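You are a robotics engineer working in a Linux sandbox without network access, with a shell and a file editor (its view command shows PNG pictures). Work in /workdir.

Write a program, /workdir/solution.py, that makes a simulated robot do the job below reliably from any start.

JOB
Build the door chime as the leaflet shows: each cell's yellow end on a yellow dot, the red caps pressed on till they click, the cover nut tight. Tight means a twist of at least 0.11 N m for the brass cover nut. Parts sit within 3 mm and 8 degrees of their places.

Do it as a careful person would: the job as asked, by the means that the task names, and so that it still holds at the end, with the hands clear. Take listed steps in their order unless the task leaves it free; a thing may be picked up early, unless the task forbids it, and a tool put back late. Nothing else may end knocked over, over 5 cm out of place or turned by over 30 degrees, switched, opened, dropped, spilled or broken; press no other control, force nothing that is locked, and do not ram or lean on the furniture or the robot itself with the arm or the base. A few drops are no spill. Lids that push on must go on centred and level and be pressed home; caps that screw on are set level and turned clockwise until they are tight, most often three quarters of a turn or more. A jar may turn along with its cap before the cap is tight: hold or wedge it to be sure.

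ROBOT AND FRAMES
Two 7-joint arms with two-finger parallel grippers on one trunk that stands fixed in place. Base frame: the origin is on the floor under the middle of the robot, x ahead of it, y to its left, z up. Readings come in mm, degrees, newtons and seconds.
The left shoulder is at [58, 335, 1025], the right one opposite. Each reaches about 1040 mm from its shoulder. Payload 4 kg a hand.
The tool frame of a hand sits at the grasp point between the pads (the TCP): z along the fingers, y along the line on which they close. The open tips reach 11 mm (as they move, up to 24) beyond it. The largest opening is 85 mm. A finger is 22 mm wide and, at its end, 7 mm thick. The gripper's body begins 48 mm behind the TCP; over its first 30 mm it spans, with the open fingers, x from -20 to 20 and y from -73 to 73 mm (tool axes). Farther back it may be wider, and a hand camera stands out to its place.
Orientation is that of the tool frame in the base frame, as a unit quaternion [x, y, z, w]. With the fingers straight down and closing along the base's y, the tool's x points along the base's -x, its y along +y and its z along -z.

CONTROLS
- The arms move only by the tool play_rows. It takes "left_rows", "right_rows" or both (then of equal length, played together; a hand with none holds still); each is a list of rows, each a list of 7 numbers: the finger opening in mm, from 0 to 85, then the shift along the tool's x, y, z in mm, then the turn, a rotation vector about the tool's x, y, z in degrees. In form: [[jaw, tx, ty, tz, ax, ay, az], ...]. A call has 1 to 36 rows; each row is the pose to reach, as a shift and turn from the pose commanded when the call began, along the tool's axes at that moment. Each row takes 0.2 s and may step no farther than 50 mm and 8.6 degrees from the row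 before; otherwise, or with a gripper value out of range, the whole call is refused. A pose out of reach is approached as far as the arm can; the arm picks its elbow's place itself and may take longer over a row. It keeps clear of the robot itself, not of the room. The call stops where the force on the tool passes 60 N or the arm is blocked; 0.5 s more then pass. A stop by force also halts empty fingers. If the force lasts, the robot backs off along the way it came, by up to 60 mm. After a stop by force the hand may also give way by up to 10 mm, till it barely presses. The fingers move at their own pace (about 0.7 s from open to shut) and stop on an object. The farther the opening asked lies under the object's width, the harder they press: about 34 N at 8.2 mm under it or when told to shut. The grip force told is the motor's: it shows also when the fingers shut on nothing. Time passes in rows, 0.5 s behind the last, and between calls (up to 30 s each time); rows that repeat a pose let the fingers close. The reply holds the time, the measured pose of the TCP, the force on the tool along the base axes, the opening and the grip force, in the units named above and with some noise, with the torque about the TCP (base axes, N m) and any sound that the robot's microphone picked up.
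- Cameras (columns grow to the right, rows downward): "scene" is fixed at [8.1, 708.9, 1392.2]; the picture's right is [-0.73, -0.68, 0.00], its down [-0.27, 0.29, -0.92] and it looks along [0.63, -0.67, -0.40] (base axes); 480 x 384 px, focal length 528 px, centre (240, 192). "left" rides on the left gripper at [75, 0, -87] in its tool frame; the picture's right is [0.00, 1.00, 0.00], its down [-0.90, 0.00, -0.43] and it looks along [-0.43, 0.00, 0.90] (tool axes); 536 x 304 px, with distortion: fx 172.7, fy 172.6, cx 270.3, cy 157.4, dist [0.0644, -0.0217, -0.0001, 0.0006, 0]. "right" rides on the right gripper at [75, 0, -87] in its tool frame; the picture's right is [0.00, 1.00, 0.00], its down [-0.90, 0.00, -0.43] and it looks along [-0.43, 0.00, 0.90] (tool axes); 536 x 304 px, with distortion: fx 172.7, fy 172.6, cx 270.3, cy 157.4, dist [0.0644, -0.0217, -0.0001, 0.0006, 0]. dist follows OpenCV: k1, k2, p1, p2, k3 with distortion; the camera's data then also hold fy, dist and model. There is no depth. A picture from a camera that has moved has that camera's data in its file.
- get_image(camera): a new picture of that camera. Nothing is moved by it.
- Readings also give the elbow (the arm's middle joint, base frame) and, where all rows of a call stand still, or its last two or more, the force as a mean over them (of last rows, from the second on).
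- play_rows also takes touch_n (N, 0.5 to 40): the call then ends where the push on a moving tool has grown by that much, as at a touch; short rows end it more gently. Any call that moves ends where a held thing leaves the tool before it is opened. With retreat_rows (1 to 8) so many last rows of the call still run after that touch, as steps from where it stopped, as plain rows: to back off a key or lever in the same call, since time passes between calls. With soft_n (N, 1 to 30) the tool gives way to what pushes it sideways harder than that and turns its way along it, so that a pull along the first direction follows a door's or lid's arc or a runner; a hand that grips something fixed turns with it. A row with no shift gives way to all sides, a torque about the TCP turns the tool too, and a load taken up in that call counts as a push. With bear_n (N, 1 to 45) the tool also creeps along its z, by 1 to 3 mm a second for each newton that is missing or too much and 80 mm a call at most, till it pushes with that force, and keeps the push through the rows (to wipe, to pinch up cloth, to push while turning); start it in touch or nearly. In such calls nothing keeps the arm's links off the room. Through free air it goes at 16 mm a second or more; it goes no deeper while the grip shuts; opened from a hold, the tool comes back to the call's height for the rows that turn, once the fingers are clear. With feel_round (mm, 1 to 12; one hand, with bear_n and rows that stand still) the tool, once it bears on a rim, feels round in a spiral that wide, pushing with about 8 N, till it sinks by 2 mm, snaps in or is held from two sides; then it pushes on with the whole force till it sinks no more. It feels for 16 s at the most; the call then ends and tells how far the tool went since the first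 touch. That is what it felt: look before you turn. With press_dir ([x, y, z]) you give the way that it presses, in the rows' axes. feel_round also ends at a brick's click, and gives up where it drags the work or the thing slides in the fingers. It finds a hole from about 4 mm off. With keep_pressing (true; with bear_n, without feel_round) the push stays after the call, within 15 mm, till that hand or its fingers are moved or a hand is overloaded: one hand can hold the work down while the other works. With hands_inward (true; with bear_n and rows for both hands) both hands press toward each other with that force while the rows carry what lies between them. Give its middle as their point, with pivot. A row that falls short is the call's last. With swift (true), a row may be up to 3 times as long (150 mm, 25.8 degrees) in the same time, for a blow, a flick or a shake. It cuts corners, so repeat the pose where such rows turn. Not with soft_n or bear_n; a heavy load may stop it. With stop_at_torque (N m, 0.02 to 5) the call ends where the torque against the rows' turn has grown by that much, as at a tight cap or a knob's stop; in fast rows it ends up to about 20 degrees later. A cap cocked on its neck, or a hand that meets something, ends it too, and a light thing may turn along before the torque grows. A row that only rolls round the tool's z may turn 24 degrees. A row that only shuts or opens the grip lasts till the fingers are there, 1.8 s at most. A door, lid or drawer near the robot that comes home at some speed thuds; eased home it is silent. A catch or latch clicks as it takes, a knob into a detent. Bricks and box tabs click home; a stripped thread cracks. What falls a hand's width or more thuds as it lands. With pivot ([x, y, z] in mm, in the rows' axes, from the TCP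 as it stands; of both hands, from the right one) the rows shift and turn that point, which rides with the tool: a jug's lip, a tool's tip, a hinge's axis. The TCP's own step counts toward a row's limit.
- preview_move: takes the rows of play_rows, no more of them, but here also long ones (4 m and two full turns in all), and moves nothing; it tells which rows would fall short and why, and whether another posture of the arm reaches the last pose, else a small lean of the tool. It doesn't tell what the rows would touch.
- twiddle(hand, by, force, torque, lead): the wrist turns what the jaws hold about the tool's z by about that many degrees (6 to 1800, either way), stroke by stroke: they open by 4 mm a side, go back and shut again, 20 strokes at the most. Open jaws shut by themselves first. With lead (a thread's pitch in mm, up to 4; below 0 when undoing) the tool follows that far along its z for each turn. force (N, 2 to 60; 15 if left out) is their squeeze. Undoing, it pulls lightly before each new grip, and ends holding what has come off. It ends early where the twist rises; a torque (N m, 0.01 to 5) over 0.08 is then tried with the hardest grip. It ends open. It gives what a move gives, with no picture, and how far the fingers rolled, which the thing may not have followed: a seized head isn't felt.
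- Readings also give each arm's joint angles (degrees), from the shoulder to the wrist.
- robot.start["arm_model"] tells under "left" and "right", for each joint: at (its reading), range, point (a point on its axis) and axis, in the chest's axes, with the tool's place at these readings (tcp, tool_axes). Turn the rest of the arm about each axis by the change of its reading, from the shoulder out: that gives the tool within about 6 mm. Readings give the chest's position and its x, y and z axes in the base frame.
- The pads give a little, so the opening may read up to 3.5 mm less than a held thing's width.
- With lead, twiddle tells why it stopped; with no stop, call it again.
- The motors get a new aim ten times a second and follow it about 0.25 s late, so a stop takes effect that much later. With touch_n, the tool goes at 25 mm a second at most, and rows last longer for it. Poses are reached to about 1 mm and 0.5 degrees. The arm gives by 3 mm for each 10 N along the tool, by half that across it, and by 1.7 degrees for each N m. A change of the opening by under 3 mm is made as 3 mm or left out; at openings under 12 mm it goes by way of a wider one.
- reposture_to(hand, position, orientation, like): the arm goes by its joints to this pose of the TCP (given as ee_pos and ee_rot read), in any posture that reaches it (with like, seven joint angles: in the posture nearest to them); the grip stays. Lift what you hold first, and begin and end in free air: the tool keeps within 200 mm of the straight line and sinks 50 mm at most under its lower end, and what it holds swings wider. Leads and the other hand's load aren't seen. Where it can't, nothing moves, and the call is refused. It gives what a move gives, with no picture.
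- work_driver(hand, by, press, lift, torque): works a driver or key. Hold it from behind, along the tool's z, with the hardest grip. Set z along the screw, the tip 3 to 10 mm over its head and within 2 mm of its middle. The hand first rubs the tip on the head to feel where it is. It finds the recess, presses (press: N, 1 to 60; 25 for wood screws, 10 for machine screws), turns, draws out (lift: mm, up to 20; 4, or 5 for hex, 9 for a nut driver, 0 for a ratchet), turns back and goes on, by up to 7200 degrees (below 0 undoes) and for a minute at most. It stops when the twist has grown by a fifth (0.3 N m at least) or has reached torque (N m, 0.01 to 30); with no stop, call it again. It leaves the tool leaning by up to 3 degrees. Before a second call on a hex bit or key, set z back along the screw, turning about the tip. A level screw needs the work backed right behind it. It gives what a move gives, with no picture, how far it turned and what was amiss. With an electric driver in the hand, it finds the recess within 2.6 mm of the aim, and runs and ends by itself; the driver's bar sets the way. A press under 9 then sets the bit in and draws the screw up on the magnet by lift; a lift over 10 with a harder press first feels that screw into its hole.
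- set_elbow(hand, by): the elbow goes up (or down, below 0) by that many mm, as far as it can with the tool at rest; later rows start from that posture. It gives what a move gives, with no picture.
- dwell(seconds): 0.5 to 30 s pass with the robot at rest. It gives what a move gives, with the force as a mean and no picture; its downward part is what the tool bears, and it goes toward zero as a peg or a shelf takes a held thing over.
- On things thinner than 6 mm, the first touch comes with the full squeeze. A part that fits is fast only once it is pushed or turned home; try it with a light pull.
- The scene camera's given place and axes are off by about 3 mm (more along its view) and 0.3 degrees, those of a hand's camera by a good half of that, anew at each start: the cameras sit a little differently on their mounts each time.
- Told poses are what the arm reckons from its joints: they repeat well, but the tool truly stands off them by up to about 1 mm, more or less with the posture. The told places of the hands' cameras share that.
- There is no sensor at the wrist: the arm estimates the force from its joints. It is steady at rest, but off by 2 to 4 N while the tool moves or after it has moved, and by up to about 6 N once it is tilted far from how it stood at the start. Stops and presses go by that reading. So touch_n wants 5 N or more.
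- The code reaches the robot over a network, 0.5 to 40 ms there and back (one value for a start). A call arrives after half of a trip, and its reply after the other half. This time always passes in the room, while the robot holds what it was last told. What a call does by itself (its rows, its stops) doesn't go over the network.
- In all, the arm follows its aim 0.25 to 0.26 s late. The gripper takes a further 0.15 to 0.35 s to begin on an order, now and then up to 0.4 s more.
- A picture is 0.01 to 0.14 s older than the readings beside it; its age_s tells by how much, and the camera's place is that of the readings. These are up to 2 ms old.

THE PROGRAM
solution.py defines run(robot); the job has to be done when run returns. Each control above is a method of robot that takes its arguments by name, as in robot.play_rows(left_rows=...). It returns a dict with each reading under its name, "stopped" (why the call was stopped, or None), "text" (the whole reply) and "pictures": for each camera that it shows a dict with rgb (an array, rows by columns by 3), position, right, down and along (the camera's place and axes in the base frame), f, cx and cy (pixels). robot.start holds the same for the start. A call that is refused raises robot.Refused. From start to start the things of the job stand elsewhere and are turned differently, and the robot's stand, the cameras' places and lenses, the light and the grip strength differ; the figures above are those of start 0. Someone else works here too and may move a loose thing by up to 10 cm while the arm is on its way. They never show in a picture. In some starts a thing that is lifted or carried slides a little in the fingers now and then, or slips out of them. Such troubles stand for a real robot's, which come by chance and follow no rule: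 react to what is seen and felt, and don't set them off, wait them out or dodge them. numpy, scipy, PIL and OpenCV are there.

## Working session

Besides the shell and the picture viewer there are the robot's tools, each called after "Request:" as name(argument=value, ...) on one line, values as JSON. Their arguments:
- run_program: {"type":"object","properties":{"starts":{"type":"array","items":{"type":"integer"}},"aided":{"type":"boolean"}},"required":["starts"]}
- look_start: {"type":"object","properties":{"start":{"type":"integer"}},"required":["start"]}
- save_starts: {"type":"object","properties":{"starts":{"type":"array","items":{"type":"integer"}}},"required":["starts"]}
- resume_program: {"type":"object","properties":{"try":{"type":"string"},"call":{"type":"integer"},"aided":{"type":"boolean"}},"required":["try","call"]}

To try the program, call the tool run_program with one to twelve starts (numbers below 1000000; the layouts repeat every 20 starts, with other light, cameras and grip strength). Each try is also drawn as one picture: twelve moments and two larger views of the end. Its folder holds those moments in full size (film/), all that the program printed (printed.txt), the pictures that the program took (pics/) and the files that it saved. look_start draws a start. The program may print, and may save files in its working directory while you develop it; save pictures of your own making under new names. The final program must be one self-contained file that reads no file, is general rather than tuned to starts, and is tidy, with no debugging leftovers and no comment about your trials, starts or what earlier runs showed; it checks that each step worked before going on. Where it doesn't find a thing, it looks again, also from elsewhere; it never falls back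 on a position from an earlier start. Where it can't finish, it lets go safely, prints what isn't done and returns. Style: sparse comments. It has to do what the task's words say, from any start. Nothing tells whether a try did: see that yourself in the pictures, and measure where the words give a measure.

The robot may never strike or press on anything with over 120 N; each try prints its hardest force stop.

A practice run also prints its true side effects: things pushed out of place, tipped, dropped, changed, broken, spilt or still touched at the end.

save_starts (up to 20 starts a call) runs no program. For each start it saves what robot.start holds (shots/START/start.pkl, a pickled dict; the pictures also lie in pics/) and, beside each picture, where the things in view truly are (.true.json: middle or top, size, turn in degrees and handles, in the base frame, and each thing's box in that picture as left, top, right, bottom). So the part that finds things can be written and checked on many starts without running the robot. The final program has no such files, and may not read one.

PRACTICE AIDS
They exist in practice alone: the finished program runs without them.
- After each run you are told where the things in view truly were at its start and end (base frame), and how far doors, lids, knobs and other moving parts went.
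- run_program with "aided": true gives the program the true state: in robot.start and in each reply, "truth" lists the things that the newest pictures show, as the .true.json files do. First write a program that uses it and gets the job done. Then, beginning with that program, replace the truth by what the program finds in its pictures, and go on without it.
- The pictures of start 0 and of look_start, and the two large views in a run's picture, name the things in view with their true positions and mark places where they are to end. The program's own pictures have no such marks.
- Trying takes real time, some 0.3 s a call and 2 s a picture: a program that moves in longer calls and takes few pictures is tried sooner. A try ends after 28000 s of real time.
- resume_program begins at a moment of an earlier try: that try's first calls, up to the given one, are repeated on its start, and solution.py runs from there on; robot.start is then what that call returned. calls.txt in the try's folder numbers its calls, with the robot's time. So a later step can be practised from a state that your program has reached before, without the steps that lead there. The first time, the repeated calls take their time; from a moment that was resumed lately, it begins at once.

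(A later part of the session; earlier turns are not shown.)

Request:
run_program(starts=[0,1,2,3,4,5,6,7,8,9], aided=true)

```text
start 0: the program ran to its end; ended at 742 s after 420 calls; force stops 0; side effects: none; picture: runs/023_start0/film.png
truly, at the start (base frame, mm): rubber grommet middle [520.0, 269.0, 910.0], turned 10.0 degrees; green chime cell middle [626.0, 267.0, 917.0], turned -90.0 degrees; rubber grommet middle [568.0, 309.0, 910.0], turned -64.0 degrees; green chime cell middle [626.0, 222.0, 917.0], turned -90.0 degrees; rubber grommet middle [483.0, 90.0, 910.0], turned 18.0 degrees; green chime cell middle [626.0, 177.0, 917.0], turned -90.0 degrees; rubber grommet middle [481.0, 35.0, 910.0], turned 32.0 degrees; green chime cell middle [626.0, 132.0, 917.0], turned -90.0 degrees; long tone bar middle [592.0, -294.0, 919.0], turned -103.0 degrees; short tone bar middle [542.0, -283.0, 919.0], turned -103.0 degrees; blue cell clamp middle [495.0, -272.0, 921.0], turned -103.0 degrees; striker coil middle [663.0, -235.0, 920.0], turned -175.0 degrees; brown chime cover middle [783.0, -275.0, 930.0], turned -90.0 degrees; red push cap middle [690.0, 348.0, 911.0], turned -69.0 degrees; red push cap middle [466.0, -29.0, 911.0], turned 54.0 degrees; red push cap middle [496.0, 203.0, 911.0], turned 36.0 degrees
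truly, at the end (base frame, mm): rubber grommet middle [520.0, 269.0, 910.0], turned 10.0 degrees; green chime cell middle [574.0, -47.0, 923.0], turned 90.0 degrees; rubber grommet middle [568.0, 309.0, 910.0], turned -64.0 degrees; green chime cell middle [573.0, -18.0, 923.0], turned -90.0 degrees; rubber grommet middle [483.0, 90.0, 910.0], turned 18.0 degrees; green chime cell middle [574.0, 37.0, 923.0], turned -90.0 degrees; rubber grommet middle [481.0, 35.0, 910.0], turned 32.0 degrees; green chime cell middle [574.0, 9.0, 923.0], turned 91.0 degrees; long tone bar middle [592.0, -294.0, 919.0], turned -103.0 degrees; short tone bar middle [542.0, -283.0, 919.0], turned -103.0 degrees; blue cell clamp middle [487.0, -270.0, 921.0], turned -102.0 degrees; striker coil middle [663.0, -235.0, 920.0], turned -175.0 degrees; brown chime cover middle [783.0, -275.0, 930.0], turned -90.0 degrees; red push cap middle [690.0, 348.0, 911.0], turned -69.0 degrees; red push cap middle [466.0, -29.0, 911.0], turned 54.0 degrees; red push cap middle [496.0, 203.0, 911.0], turned 36.0 degrees
Stopped: no clamp could be found and picked up. Not done: fit 1 x cover, fit 1 x long bar, fit 1 x short bar, fit 1 x clamp, fit 1 x coil, fit 4 x cap, fit 4 x grommet, fit 1 x nut, tighten the nut.

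start 1: the program ran to its end; ended at 1207 s after 650 calls; force stops 0; side effects: none; picture: runs/023_start1/film.png
truly, at the start (base frame, mm): rubber grommet middle [442.0, 126.0, 910.0], turned -56.0 degrees; green chime cell middle [519.0, 209.0, 917.0], turned -91.0 degrees; rubber grommet middle [368.0, 5.0, 910.0], turned -29.0 degrees; green chime cell middle [518.0, 164.0, 917.0], turned -91.0 degrees; rubber grommet middle [386.0, 97.0, 910.0], turned 101.0 degrees; green chime cell middle [518.0, 119.0, 917.0], turned -91.0 degrees; rubber grommet middle [379.0, 158.0, 910.0], turned 21.0 degrees; green chime cell middle [517.0, 74.0, 917.0], turned -91.0 degrees; long tone bar middle [496.0, -344.0, 919.0], turned -94.0 degrees; short tone bar middle [445.0, -341.0, 919.0], turned -94.0 degrees; blue cell clamp middle [397.0, -338.0, 921.0], turned -94.0 degrees; striker coil middle [560.0, -252.0, 920.0], turned 41.0 degrees; brown chime cover middle [683.0, -333.0, 930.0], turned -89.0 degrees; red push cap middle [384.0, -31.0, 911.0], turned -37.0 degrees; red push cap middle [486.0, 273.0, 911.0], turned -145.0 degrees; red push cap middle [457.0, 77.0, 911.0], turned -60.0 degrees
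truly, at the end (base frame, mm): green chime cell middle [475.0, -92.0, 923.0], turned 90.0 degrees; green chime cell middle [475.0, -36.0, 923.0], turned 90.0 degrees; green chime cell middle [475.0, -8.0, 923.0], turned -90.0 degrees; green chime cell middle [475.0, -64.0, 923.0], turned -90.0 degrees; long tone bar middle [519.0, -80.0, 931.0], turned -90.0 degrees; short tone bar middle [429.0, -80.0, 931.0], turned -90.0 degrees; blue cell clamp middle [474.0, -50.0, 935.0], turned -90.0 degrees; striker coil middle [475.0, -170.0, 928.0], turned 90.0 degrees; brown chime cover middle [474.0, -80.0, 938.0], turned -90.0 degrees; red push cap middle [520.0, -136.0, 939.0], turned -37.0 degrees; red push cap middle [430.0, -120.0, 939.0], turned -160.0 degrees; red push cap middle [519.0, -24.0, 939.0], turned -59.0 degrees; red push cap middle [429.0, -40.0, 939.0], turned -143.0 degrees; brass cover nut middle [475.0, -138.0, 959.0], turned 57.0 degrees; brass latch bolt middle [418.0, 340.0, 919.0], turned -90.0 degrees; steel thumb nut middle [418.0, 399.0, 912.0], turned -90.0 degrees
The chime is built.

start 2: the program ran to its end; ended at 667 s after 379 calls; force stops 0; side effects: none; picture: runs/023_start2/film.png
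truly, at the start (base frame, mm): rubber grommet middle [408.0, 123.0, 910.0], turned 49.0 degrees; green chime cell middle [476.0, 204.0, 917.0], turned -80.0 degrees; rubber grommet middle [441.0, 258.0, 910.0], turned 112.0 degrees; green chime cell middle [484.0, 159.0, 917.0], turned -80.0 degrees; rubber grommet middle [367.0, -54.0, 910.0], turned -108.0 degrees; green chime cell middle [492.0, 115.0, 917.0], turned -80.0 degrees; rubber grommet middle [384.0, -174.0, 910.0], turned -119.0 degrees; green chime cell middle [500.0, 71.0, 917.0], turned -80.0 degrees; long tone bar middle [517.0, -323.0, 919.0], turned -85.0 degrees; short tone bar middle [466.0, -327.0, 919.0], turned -85.0 degrees; blue cell clamp middle [418.0, -331.0, 921.0], turned -85.0 degrees; striker coil middle [569.0, -354.0, 920.0], turned -4.0 degrees; brown chime cover middle [676.0, -343.0, 930.0], turned -84.0 degrees; red push cap middle [574.0, 292.0, 911.0], turned -98.0 degrees; red push cap middle [387.0, 39.0, 911.0], turned -4.0 degrees; red push cap middle [409.0, 160.0, 911.0], turned 31.0 degrees
truly, at the end (base frame, mm): rubber grommet middle [408.0, 123.0, 910.0], turned 49.0 degrees; green chime cell middle [484.0, -67.0, 923.0], turned -87.0 degrees; rubber grommet middle [441.0, 258.0, 910.0], turned 112.0 degrees; green chime cell middle [480.0, -11.0, 923.0], turned -87.0 degrees; rubber grommet middle [367.0, -54.0, 910.0], turned -108.0 degrees; green chime cell middle [482.0, -39.0, 923.0], turned 93.0 degrees; rubber grommet middle [384.0, -174.0, 910.0], turned -119.0 degrees; green chime cell middle [485.0, -95.0, 923.0], turned -87.0 degrees; long tone bar middle [517.0, -323.0, 919.0], turned -86.0 degrees; short tone bar middle [476.0, -328.0, 919.0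], turned -101.0 degrees; blue cell clamp middle [386.0, -63.0, 909.0], turned 97.0 degrees; striker coil middle [569.0, -354.0, 920.0], turned -4.0 degrees; brown chime cover middle [676.0, -343.0, 930.0], turned -84.0 degrees; red push cap middle [574.0, 292.0, 911.0], turned -98.0 degrees; red push cap middle [387.0, 39.0, 911.0], turned -4.0 degrees; red push cap middle [409.0, 160.0, 911.0], turned 31.0 degrees
Stopped: a clamp lies where it cannot be got at. Not done: fit 1 x cover, fit 1 x long bar, fit 1 x short bar, fit 1 x clamp, fit 1 x coil, fit 4 x cap, fit 4 x grommet, fit 1 x nut, tighten the nut.

start 3: the program ran to its end; ended at 1900 s after 1084 calls; force stops 0; side effects: none; picture: runs/023_start3/film.png
truly, at the start (base frame, mm): rubber grommet middle [369.0, 26.0, 910.0], turned -118.0 degrees; green chime cell middle [526.0, 217.0, 917.0], turned -90.0 degrees; rubber grommet middle [442.0, 216.0, 910.0], turned -164.0 degrees; green chime cell middle [526.0, 172.0, 917.0], turned -90.0 degrees; rubber grommet middle [484.0, 272.0, 910.0], turned -141.0 degrees; green chime cell middle [526.0, 127.0, 917.0], turned -90.0 degrees; rubber grommet middle [384.0, 75.0, 910.0], turned -35.0 degrees; green chime cell middle [526.0, 82.0, 917.0], turned -90.0 degrees; long tone bar middle [489.0, -328.0, 919.0], turned -97.0 degrees; short tone bar middle [438.0, -322.0, 919.0], turned -97.0 degrees; blue cell clamp middle [390.0, -317.0, 921.0], turned -97.0 degrees; striker coil middle [559.0, -274.0, 920.0], turned 98.0 degrees; brown chime cover middle [674.0, -335.0, 930.0], turned -89.0 degrees; red push cap middle [415.0, 154.0, 911.0], turned 124.0 degrees; red push cap middle [382.0, 144.0, 911.0], turned 11.0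 degrees; red push cap middle [427.0, 69.0, 911.0], turned -139.0 degrees
truly, at the end (base frame, mm): brown chime cover middle [474.0, -84.0, 938.0], turned -90.0 degrees; brass cover nut middle [514.0, -176.0, 959.0], turned -173.0 degrees; brass latch bolt middle [418.0, 340.0, 919.0], turned -90.0 degrees; steel thumb nut middle [418.0, 399.0, 912.0], turned -90.0 degrees; bar rest middle [438.0, -322.0, 911.0], turned -97.0 degrees; black lock cover middle [503.0, 390.0, 920.0], turned -90.0 degrees; steel thumb nut middle [418.0, 455.0, 912.0], turned -90.0 degrees; cell rest middle [527.0, 149.0, 909.0], turned -89.0 degrees; key safe door middle [473.0, 604.0, 934.0], turned -90.0 degrees; guide book drawer middle [502.0, 450.0, 787.0], slid to 0.0 (shut 0.0, open 275.0); chime back plate middle [475.0, -84.0, 935.0], turned -90.0 degrees; key safe leaflet middle [667.0, 635.0, 1038.0], turned -90.0 degrees; door chime leaflet middle [666.0, 41.0, 1038.0], turned -90.0 degrees
truly, parts that move: guide book drawer slides from 0 (shut) to 275 (open) mm: 0 at the start, 0 to 0 on the way, 0 at the end
Stopped: no nut could be found and picked up. Not done: fit 1 x nut, tighten the nut.

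start 4: the program ran to its end; ended at 964 s after 529 calls; force stops 1, the hardest at 60 N; side effects: none; picture: runs/023_start4/film.png
truly, at the start (base frame, mm): rubber grommet middle [389.0, 36.0, 910.0], turned -134.0 degrees; green chime cell middle [499.0, 176.0, 917.0], turned -82.0 degrees; rubber grommet middle [383.0, -75.0, 910.0], turned 28.0 degrees; green chime cell middle [505.0, 131.0, 917.0], turned -82.0 degrees; rubber grommet middle [434.0, 68.0, 910.0], turned 109.0 degrees; green chime cell middle [512.0, 87.0, 917.0], turned -82.0 degrees; rubber grommet middle [433.0, 18.0, 910.0], turned -75.0 degrees; green chime cell middle [518.0, 42.0, 917.0], turned -82.0 degrees; long tone bar middle [506.0, -388.0, 919.0], turned -103.0 degrees; short tone bar middle [456.0, -376.0, 919.0], turned -103.0 degrees; blue cell clamp middle [409.0, -365.0, 921.0], turned -103.0 degrees; striker coil middle [580.0, -357.0, 920.0], turned -3.0 degrees; brown chime cover middle [685.0, -389.0, 930.0], turned -89.0 degrees; red push cap middle [403.0, 151.0, 911.0], turned 163.0 degrees; red push cap middle [547.0, 230.0, 911.0], turned 142.0 degrees; red push cap middle [411.0, 220.0, 911.0], turned -17.0 degrees
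truly, at the end (base frame, mm): green chime cell middle [487.0, -87.0, 923.0], turned 96.0 degrees; rubber grommet middle [383.0, -75.0, 910.0], turned 28.0 degrees; green chime cell middle [489.0, -115.0, 923.0], turned -84.0 degrees; green chime cell middle [484.0, -59.0, 923.0], turned -84.0 degrees; green chime cell middle [493.0, -142.0, 923.0], turned 96.0 degrees; long tone bar middle [506.0, -388.0, 919.0], turned -104.0 degrees; short tone bar middle [458.0, -376.0, 919.0], turned -106.0 degrees; blue cell clamp middle [487.0, -100.0, 935.0], turned 96.0 degrees; striker coil middle [529.0, -201.0, 932.0], turned 36.0 degrees; brown chime cover middle [685.0, -389.0, 930.0], turned -89.0 degrees; red push cap middle [410.0, 151.0, 911.0], turned 156.0 degrees; red push cap middle [411.0, 220.0, 911.0], turned -17.0 degrees; red push cap middle [381.0, -157.0, 911.0], turned 64.0 degrees; brass cover nut middle [570.0, -421.0, 912.0], turned 47.0 degrees; brass latch bolt middle [418.0, 290.0, 919.0], turned -90.0 degrees; steel thumb nut middle [418.0, 349.0, 912.0], turned -90.0 degrees
Stopped: a coil lies where it cannot be got at. Not done: fit 1 x cover, fit 1 x long bar, fit 1 x short bar, fit 1 x coil, fit 4 x cap, fit 4 x grommet, fit 1 x nut, tighten the nut.

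start 5: the program ran to its end; ended at 833 s after 471 calls; force stops 1, the hardest at 60 N; side effects: none; picture: runs/023_start5/film.png
truly, at the start (base frame, mm): rubber grommet middle [371.0, 249.0, 910.0], turned -113.0 degrees; green chime cell middle [476.0, 217.0, 917.0], turned -90.0 degrees; rubber grommet middle [328.0, -148.0, 910.0], turned 48.0 degrees; green chime cell middle [476.0, 172.0, 917.0], turned -90.0 degrees; rubber grommet middle [397.0, 79.0, 910.0], turned -170.0 degrees; green chime cell middle [476.0, 127.0, 917.0], turned -90.0 degrees; rubber grommet middle [343.0, 62.0, 910.0], turned 178.0 degrees; green chime cell middle [476.0, 82.0, 917.0], turned -90.0 degrees; long tone bar middle [452.0, -333.0, 919.0], turned -85.0 degrees; short tone bar middle [401.0, -338.0, 919.0], turned -85.0 degrees; blue cell clamp middle [353.0, -342.0, 921.0], turned -85.0 degrees; striker coil middle [515.0, -272.0, 920.0], turned -167.0 degrees; brown chime cover middle [633.0, -325.0, 930.0], turned -90.0 degrees; red push cap middle [379.0, 185.0, 911.0], turned 94.0 degrees; red push cap middle [337.0, 278.0, 911.0], turned 169.0 degrees; red push cap middle [327.0, -224.0, 911.0], turned 5.0 degrees
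truly, at the end (base frame, mm): rubber grommet middle [379.0, -44.0, 924.0], turned -111.0 degrees; green chime cell middle [424.0, -11.0, 923.0], turned -89.0 degrees; rubber grommet middle [468.0, -25.0, 924.0], turned 49.0 degrees; green chime cell middle [424.0, -39.0, 923.0], turned 91.0 degrees; rubber grommet middle [471.0, -138.0, 924.0], turned -168.0 degrees; green chime cell middle [426.0, -95.0, 923.0], turned -89.0 degrees; rubber grommet middle [402.0, -25.0, 928.0], turned -170.0 degrees; green chime cell middle [424.0, -67.0, 923.0], turned -89.0 degrees; long tone bar middle [452.0, -333.0, 919.0], turned -85.0 degrees; short tone bar middle [401.0, -338.0, 919.0], turned -85.0 degrees; blue cell clamp middle [424.0, -52.0, 935.0], turned -89.0 degrees; striker coil middle [427.0, -172.0, 928.0], turned -88.0 degrees; brown chime cover middle [633.0, -325.0, 930.0], turned -90.0 degrees; red push cap middle [379.0, 185.0, 911.0], turned 94.0 degrees; red push cap middle [327.0, -224.0, 911.0], turned 5.0 degrees; red push cap middle [401.0, -237.0, 911.0], turned 144.0 degrees
truly, parts that move: guide book drawer slides from 0 (shut) to 275 (open) mm: 0 at the start, 0 to 0 on the way, 0 at the end
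Stopped: the hand's way is blocked. Not done: fit 1 x cover, fit 1 x long bar, fit 1 x short bar, fit 4 x cap, fit 1 x grommet, fit 1 x nut, tighten the nut.

start 6: the program ran to its end; ended at 1231 s after 672 calls; force stops 0; side effects: none; picture: runs/023_start6/film.png
truly, at the start (base frame, mm): rubber grommet middle [325.0, 128.0, 910.0], turned 131.0 degrees; green chime cell middle [453.0, 317.0, 917.0], turned -84.0 degrees; rubber grommet middle [333.0, -96.0, 910.0], turned -36.0 degrees; green chime cell middle [458.0, 272.0, 917.0], turned -84.0 degrees; rubber grommet middle [603.0, 379.0, 910.0], turned 51.0 degrees; green chime cell middle [463.0, 227.0, 917.0], turned -84.0 degrees; rubber grommet middle [344.0, 342.0, 910.0], turned 20.0 degrees; green chime cell middle [468.0, 183.0, 917.0], turned -84.0 degrees; long tone bar middle [477.0, -242.0, 919.0], turned -88.0 degrees; short tone bar middle [426.0, -244.0, 919.0], turned -88.0 degrees; blue cell clamp middle [378.0, -246.0, 921.0], turned -88.0 degrees; striker coil middle [520.0, -225.0, 920.0], turned 0.0 degrees; brown chime cover middle [620.0, -217.0, 930.0], turned -86.0 degrees; red push cap middle [358.0, 408.0, 911.0], turned -149.0 degrees; red push cap middle [342.0, 184.0, 911.0], turned 159.0 degrees; red push cap middle [429.0, 378.0, 911.0], turned 84.0 degrees
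truly, at the end (base frame, mm): green chime cell middle [429.0, 4.0, 923.0], turned 91.0 degrees; green chime cell middle [428.0, 32.0, 923.0], turned -89.0 degrees; green chime cell middle [427.0, 88.0, 923.0], turned -89.0 degrees; green chime cell middle [428.0, 60.0, 923.0], turned 91.0 degrees; long tone bar middle [473.0, 17.0, 931.0], turned -88.0 degrees; short tone bar middle [383.0, 15.0, 931.0], turned -89.0 degrees; blue cell clamp middle [427.0, 46.0, 935.0], turned -89.0 degrees; striker coil middle [430.0, -73.0, 928.0], turned 91.0 degrees; brown chime cover middle [429.0, 16.0, 938.0], turned -89.0 degrees; red push cap middle [382.0, 55.0, 939.0], turned -177.0 degrees; red push cap middle [474.0, -39.0, 939.0], turned 161.0 degrees; red push cap middle [384.0, -25.0, 939.0], turned 55.0 degrees; red push cap middle [472.0, 73.0, 939.0], turned -174.0 degrees; brass cover nut middle [429.0, -42.0, 959.0], turned -33.0 degrees; brass latch bolt middle [368.0, 440.0, 919.0], turned -90.0 degrees; black lock cover middle [453.0, 490.0, 920.0], turned -90.0 degrees
The chime is built.

start 7: the program ran to its end; ended at 1199 s after 684 calls; force stops 0; side effects: none; picture: runs/023_start7/film.png
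truly, at the start (base frame, mm): rubber grommet middle [680.0, 399.0, 910.0], turned 91.0 degrees; green chime cell middle [576.0, 318.0, 917.0], turned -90.0 degrees; rubber grommet middle [609.0, 371.0, 910.0], turned 14.0 degrees; green chime cell middle [576.0, 273.0, 917.0], turned -90.0 degrees; rubber grommet middle [428.0, 1.0, 910.0], turned 174.0 degrees; green chime cell middle [576.0, 228.0, 917.0], turned -90.0 degrees; rubber grommet middle [527.0, 368.0, 910.0], turned -160.0 degrees; green chime cell middle [576.0, 183.0, 917.0], turned -90.0 degrees; long tone bar middle [543.0, -215.0, 919.0], turned -96.0 degrees; short tone bar middle [492.0, -210.0, 919.0], turned -96.0 degrees; blue cell clamp middle [444.0, -205.0, 921.0], turned -96.0 degrees; striker coil middle [600.0, -275.0, 920.0], turned -5.0 degrees; brown chime cover middle [733.0, -225.0, 930.0], turned -90.0 degrees; red push cap middle [507.0, 245.0, 911.0], turned 133.0 degrees; red push cap middle [437.0, 285.0, 911.0], turned 131.0 degrees; red push cap middle [620.0, 429.0, 911.0], turned 155.0 degrees
truly, at the end (base frame, mm): rubber grommet middle [477.0, -21.0, 924.0], turned -160.0 degrees; green chime cell middle [523.0, 7.0, 923.0], turned 91.0 degrees; rubber grommet middle [476.0, 59.0, 924.0], turned -146.0 degrees; green chime cell middle [523.0, 35.0, 923.0], turned -89.0 degrees; rubber grommet middle [566.0, 76.0, 924.0], turned -64.0 degrees; green chime cell middle [522.0, 63.0, 923.0], turned 91.0 degrees; rubber grommet middle [567.0, -36.0, 924.0], turned -173.0 degrees; green chime cell middle [522.0, 91.0, 923.0], turned -90.0 degrees; long tone bar middle [428.0, 167.0, 907.0], turned 90.0 degrees; short tone bar middle [492.0, -210.0, 919.0], turned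 -96.0 degrees; blue cell clamp middle [522.0, 50.0, 935.0], turned -90.0 degrees; striker coil middle [523.0, -71.0, 928.0], turned 90.0 degrees; brown chime cover middle [733.0, -225.0, 930.0], turned -90.0 degrees; red push cap middle [507.0, 245.0, 911.0], turned 133.0 degrees; red push cap middle [437.0, 285.0, 911.0], turned 131.0 degrees; red push cap middle [620.0, 429.0, 911.0], turned 155.0 degrees
Stopped: no long bar could be found and picked up. Not done: fit 1 x cover, fit 1 x long bar, fit 1 x short bar, fit 4 x cap, fit 1 x nut, tighten the nut.

start 8: the program ran to its end; ended at 582 s after 328 calls; force stops 0; side effects: none; picture: runs/023_start8/film.png
truly, at the start (base frame, mm): rubber grommet middle [416.0, 278.0, 910.0], turned -44.0 degrees; green chime cell middle [576.0, 267.0, 917.0], turned -90.0 degrees; rubber grommet middle [432.0, -23.0, 910.0], turned -25.0 degrees; green chime cell middle [576.0, 222.0, 917.0], turned -90.0 degrees; rubber grommet middle [515.0, 336.0, 910.0], turned 2.0 degrees; green chime cell middle [576.0, 177.0, 917.0], turned -90.0 degrees; rubber grommet middle [439.0, 121.0, 910.0], turned -169.0 degrees; green chime cell middle [576.0, 132.0, 917.0], turned -90.0 degrees; long tone bar middle [564.0, -299.0, 919.0], turned -90.0 degrees; short tone bar middle [513.0, -299.0, 919.0], turned -90.0 degrees; blue cell clamp middle [465.0, -300.0, 921.0], turned -90.0 degrees; striker coil middle [623.0, -256.0, 920.0], turned 143.0 degrees; brown chime cover middle [734.0, -271.0, 930.0], turned -90.0 degrees; red push cap middle [509.0, 171.0, 911.0], turned 37.0 degrees; red push cap middle [484.0, 335.0, 911.0], turned 19.0 degrees; red push cap middle [431.0, 89.0, 911.0], turned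 102.0 degrees
truly, at the end (base frame, mm): green chime cell middle [442.0, 247.0, 934.0], turned -16.0 degrees; rubber grommet middle [432.0, -23.0, 910.0], turned -25.0 degrees; green chime cell middle [522.0, 223.0, 933.0], turned 163.0 degrees; rubber grommet middle [515.0, 336.0, 910.0], turned 2.0 degrees; green chime cell middle [425.0, 253.0, 931.0], turned 166.0 degrees; rubber grommet middle [439.0, 121.0, 910.0], turned -169.0 degrees; green chime cell middle [469.0, 239.0, 933.0], turned 164.0 degrees; long tone bar middle [564.0, -299.0, 919.0], turned -90.0 degrees; short tone bar middle [513.0, -299.0, 919.0], turned -90.0 degrees; blue cell clamp middle [465.0, -300.0, 921.0], turned -90.0 degrees; striker coil middle [623.0, -256.0, 920.0], turned 143.0 degrees; brown chime cover middle [734.0, -271.0, 930.0], turned -90.0 degrees; red push cap middle [484.0, 335.0, 911.0], turned 19.0 degrees; red push cap middle [431.0, 89.0, 911.0], turned 102.0 degrees; red push cap middle [668.0, 336.0, 911.0], turned 32.0 degrees; brass cover nut middle [502.0, -189.0, 912.0], turned -83.0 degrees
Stopped: a cell lies where it cannot be got at. Not done: fit 1 x cover, fit 1 x long bar, fit 1 x short bar, fit 1 x clamp, fit 1 x coil, fit 1 x cell, fit 4 x cap, fit 4 x grommet, fit 1 x nut, tighten the nut.

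start 9: the program ran to its end; ended at 422 s after 254 calls; force stops 0; side effects: none; picture: runs/023_start9/film.png
truly, at the start (base frame, mm): rubber grommet middle [413.0, 91.0, 910.0], turned 77.0 degrees; green chime cell middle [471.0, 156.0, 917.0], turned -86.0 degrees; rubber grommet middle [379.0, 84.0, 910.0], turned -112.0 degrees; green chime cell middle [475.0, 111.0, 917.0], turned -86.0 degrees; rubber grommet middle [333.0, -93.0, 910.0], turned 102.0 degrees; green chime cell middle [478.0, 66.0, 917.0], turned -86.0 degrees; rubber grommet middle [415.0, 29.0, 910.0], turned 12.0 degrees; green chime cell middle [481.0, 22.0, 917.0], turned -86.0 degrees; long tone bar middle [443.0, -389.0, 919.0], turned -92.0 degrees; short tone bar middle [392.0, -387.0, 919.0], turned -92.0 degrees; blue cell clamp middle [344.0, -386.0, 921.0], turned -92.0 degrees; striker coil middle [506.0, -311.0, 920.0], turned 74.0 degrees; brown chime cover middle [637.0, -378.0, 930.0], turned -91.0 degrees; red push cap middle [398.0, 240.0, 911.0], turned 3.0 degrees; red push cap middle [310.0, 13.0, 911.0], turned 106.0 degrees; red push cap middle [368.0, 177.0, 911.0], turned -160.0 degrees
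truly, at the end (base frame, mm): rubber grommet middle [413.0, 91.0, 910.0], turned 77.0 degrees; green chime cell middle [425.0, -61.0, 923.0], turned -90.0 degrees; rubber grommet middle [379.0, 84.0, 910.0], turned -112.0 degrees; green chime cell middle [425.0, -117.0, 923.0], turned -90.0 degrees; rubber grommet middle [333.0, -93.0, 910.0], turned 102.0 degrees; green chime cell middle [425.0, -89.0, 923.0], turned 90.0 degrees; rubber grommet middle [415.0, 29.0, 910.0], turned 12.0 degrees; green chime cell middle [425.0, -144.0, 923.0], turned 90.0 degrees; long tone bar middle [444.0, -389.0, 919.0], turned -90.0 degrees; short tone bar middle [392.0, -387.0, 919.0], turned -92.0 degrees; blue cell clamp middle [425.0, -103.0, 935.0], turned -90.0 degrees; striker coil middle [510.0, -245.0, 919.0], turned -22.0 degrees; brown chime cover middle [637.0, -378.0, 930.0], turned -91.0 degrees; red push cap middle [310.0, 13.0, 911.0], turned 106.0 degrees; red push cap middle [372.0, 15.0, 911.0], turned -43.0 degrees; brass cover nut middle [506.0, -407.0, 912.0], turned 144.0 degrees
Stopped: no coil could be found and picked up. Not done: fit 1 x cover, fit 1 x long bar, fit 1 x short bar, fit 1 x coil, fit 4 x cap, fit 4 x grommet, fit 1 x nut, tighten the nut.
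```

```bash
cd /workdir && ls && cat an.sh lg.sh sm.sh build.sh res.sh && wc -l src/*.py && ls runs | tail -30
```

```text
__pycache__
an.sh
build.sh
col.py
e.py
ed.py
geo.py
lay.py
leaf.py
lg.sh
lib0.py
loc.py
met1.py
met2.py
met3.py
met4.py
met5.py
mine
pics
res.sh
runs
shots
sm.sh
solution.py
src
src_008
src_010
src_011
src_017
src_020
src_022
src_023
start0
t1.py
t10.py
t11.py
t12.py
t13.py
t14.py
t15.py
t16.py
t17.py
t18.py
t19.py
t2.py
t20.py
t21.py
t22.py
t23.py
t24.py
t25.py
t26.py
t27.py
t28.py
t3.py
t4.py
t5.py
t6.py
t7.py
t8.py
t9.py
tile.py
v.py
x1.py
x2.py
x3.py
x4.py
x5.py
xinj.py
xp.py
xs.py
#!/bin/bash
# an.sh RUN : anomalies only
awk '{ if ($0 ~ /\] STEP/) {step=$NF; n++} ; sub(/^\[ *[0-9]+ /,"[") ; gsub(/ +/," ");
 if ($0 ~ /\] (SLIPPED|NOT |not seen|RETRIEVE|INJECT)/ || $0 ~ /passed its limit|blocked|left the tool|thud|crack/ ) print n, step, substr($0,1,'${2:-150}') }' runs/$1/log.txt | sed -E 's/err \[[^]]*\]//'
#!/bin/bash
# lg.sh RUN FROM TO [width]: log lines between calls
awk -v a=$2 -v b=$3 '{ match($0,/c[0-9]+\]/); c=substr($0,RSTART+1,RLENGTH-2)+0; if (c>=a && c<=b) print }' runs/$1/log.txt | sed -E 's/^\[ *[0-9]+ (c[0-9]+)\] /\1 /; s/ +/ /g; s/\[ /[/g; s/ \]/]/g; s/ j [-0-9 ]+spl -?[0-9]+//; s/stopped in row/row/; s/\((left|right) hand\)//; s/.touch_n./tn/' | cut -c1-${4:-190}
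#!/bin/bash
# sm.sh RUN : compact summary
grep -E "\] (STEP|held|DOWN|STALL|PRESSED|SLIPPED|NOT PLACED|PUT BACK|not seen|plan|chime|seen|mount)|heard|left the tool|TWIDDLE|blocked|passes|force stop" runs/$1/log.txt | sed -E 's/^\[ *[0-9]+ (c[0-9]+)\] /\1 /; s/ +/ /g; s/err \[[^]]*\]//; s/-0\. /0 /g; s/ 0\. / 0 /g' | cut -c1-${2:-150}
#!/bin/bash
# ./build.sh [final] [extra.py]
cd /workdir
if [ "$1" = final ]; then cat src/a_*.py src/b_*.py src/c_*.py src/d_*.py | grep -v '#D$' | sed -E 's/^    (.*)  #F$/\1/' > solution.py
else cat src/a_*.py src/b_*.py src/c_*.py src/d_*.py src/z_debug.py $@ > solution.py; fi
python3 -m py_compile solution.py && wc -l solution.py
#!/bin/bash
# res.sh RUN CALL [extra.py] : dev build that resumes with runs/RUN/stateCALL.bin (then resume_program(try=RUN, call=CALL))
cd /workdir
python3 -c "import base64,zlib;print('STATE =',base64.b64encode(zlib.compress(open('runs/$1/state$2.bin','rb').read())))" > xs.py
./build.sh xs.py $3
  289 src/a_vision.py
  285 src/b_parts.py
  175 src/c_hand.py
  721 src/d_job.py
   47 src/z_debug.py
 1517 total
021_start1
021_start11
021_start2
021_start3
021_start4
021_start5
021_start8
021_start9
022_start32
022_start33
022_start34
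022_start35
022_start36
022_start37
022_start38
022_start39
022_start40
022_start41
022_start42
022_start43
023_start0
023_start1
023_start2
023_start3
023_start4
023_start5
023_start6
023_start7
023_start8
023_start9
```

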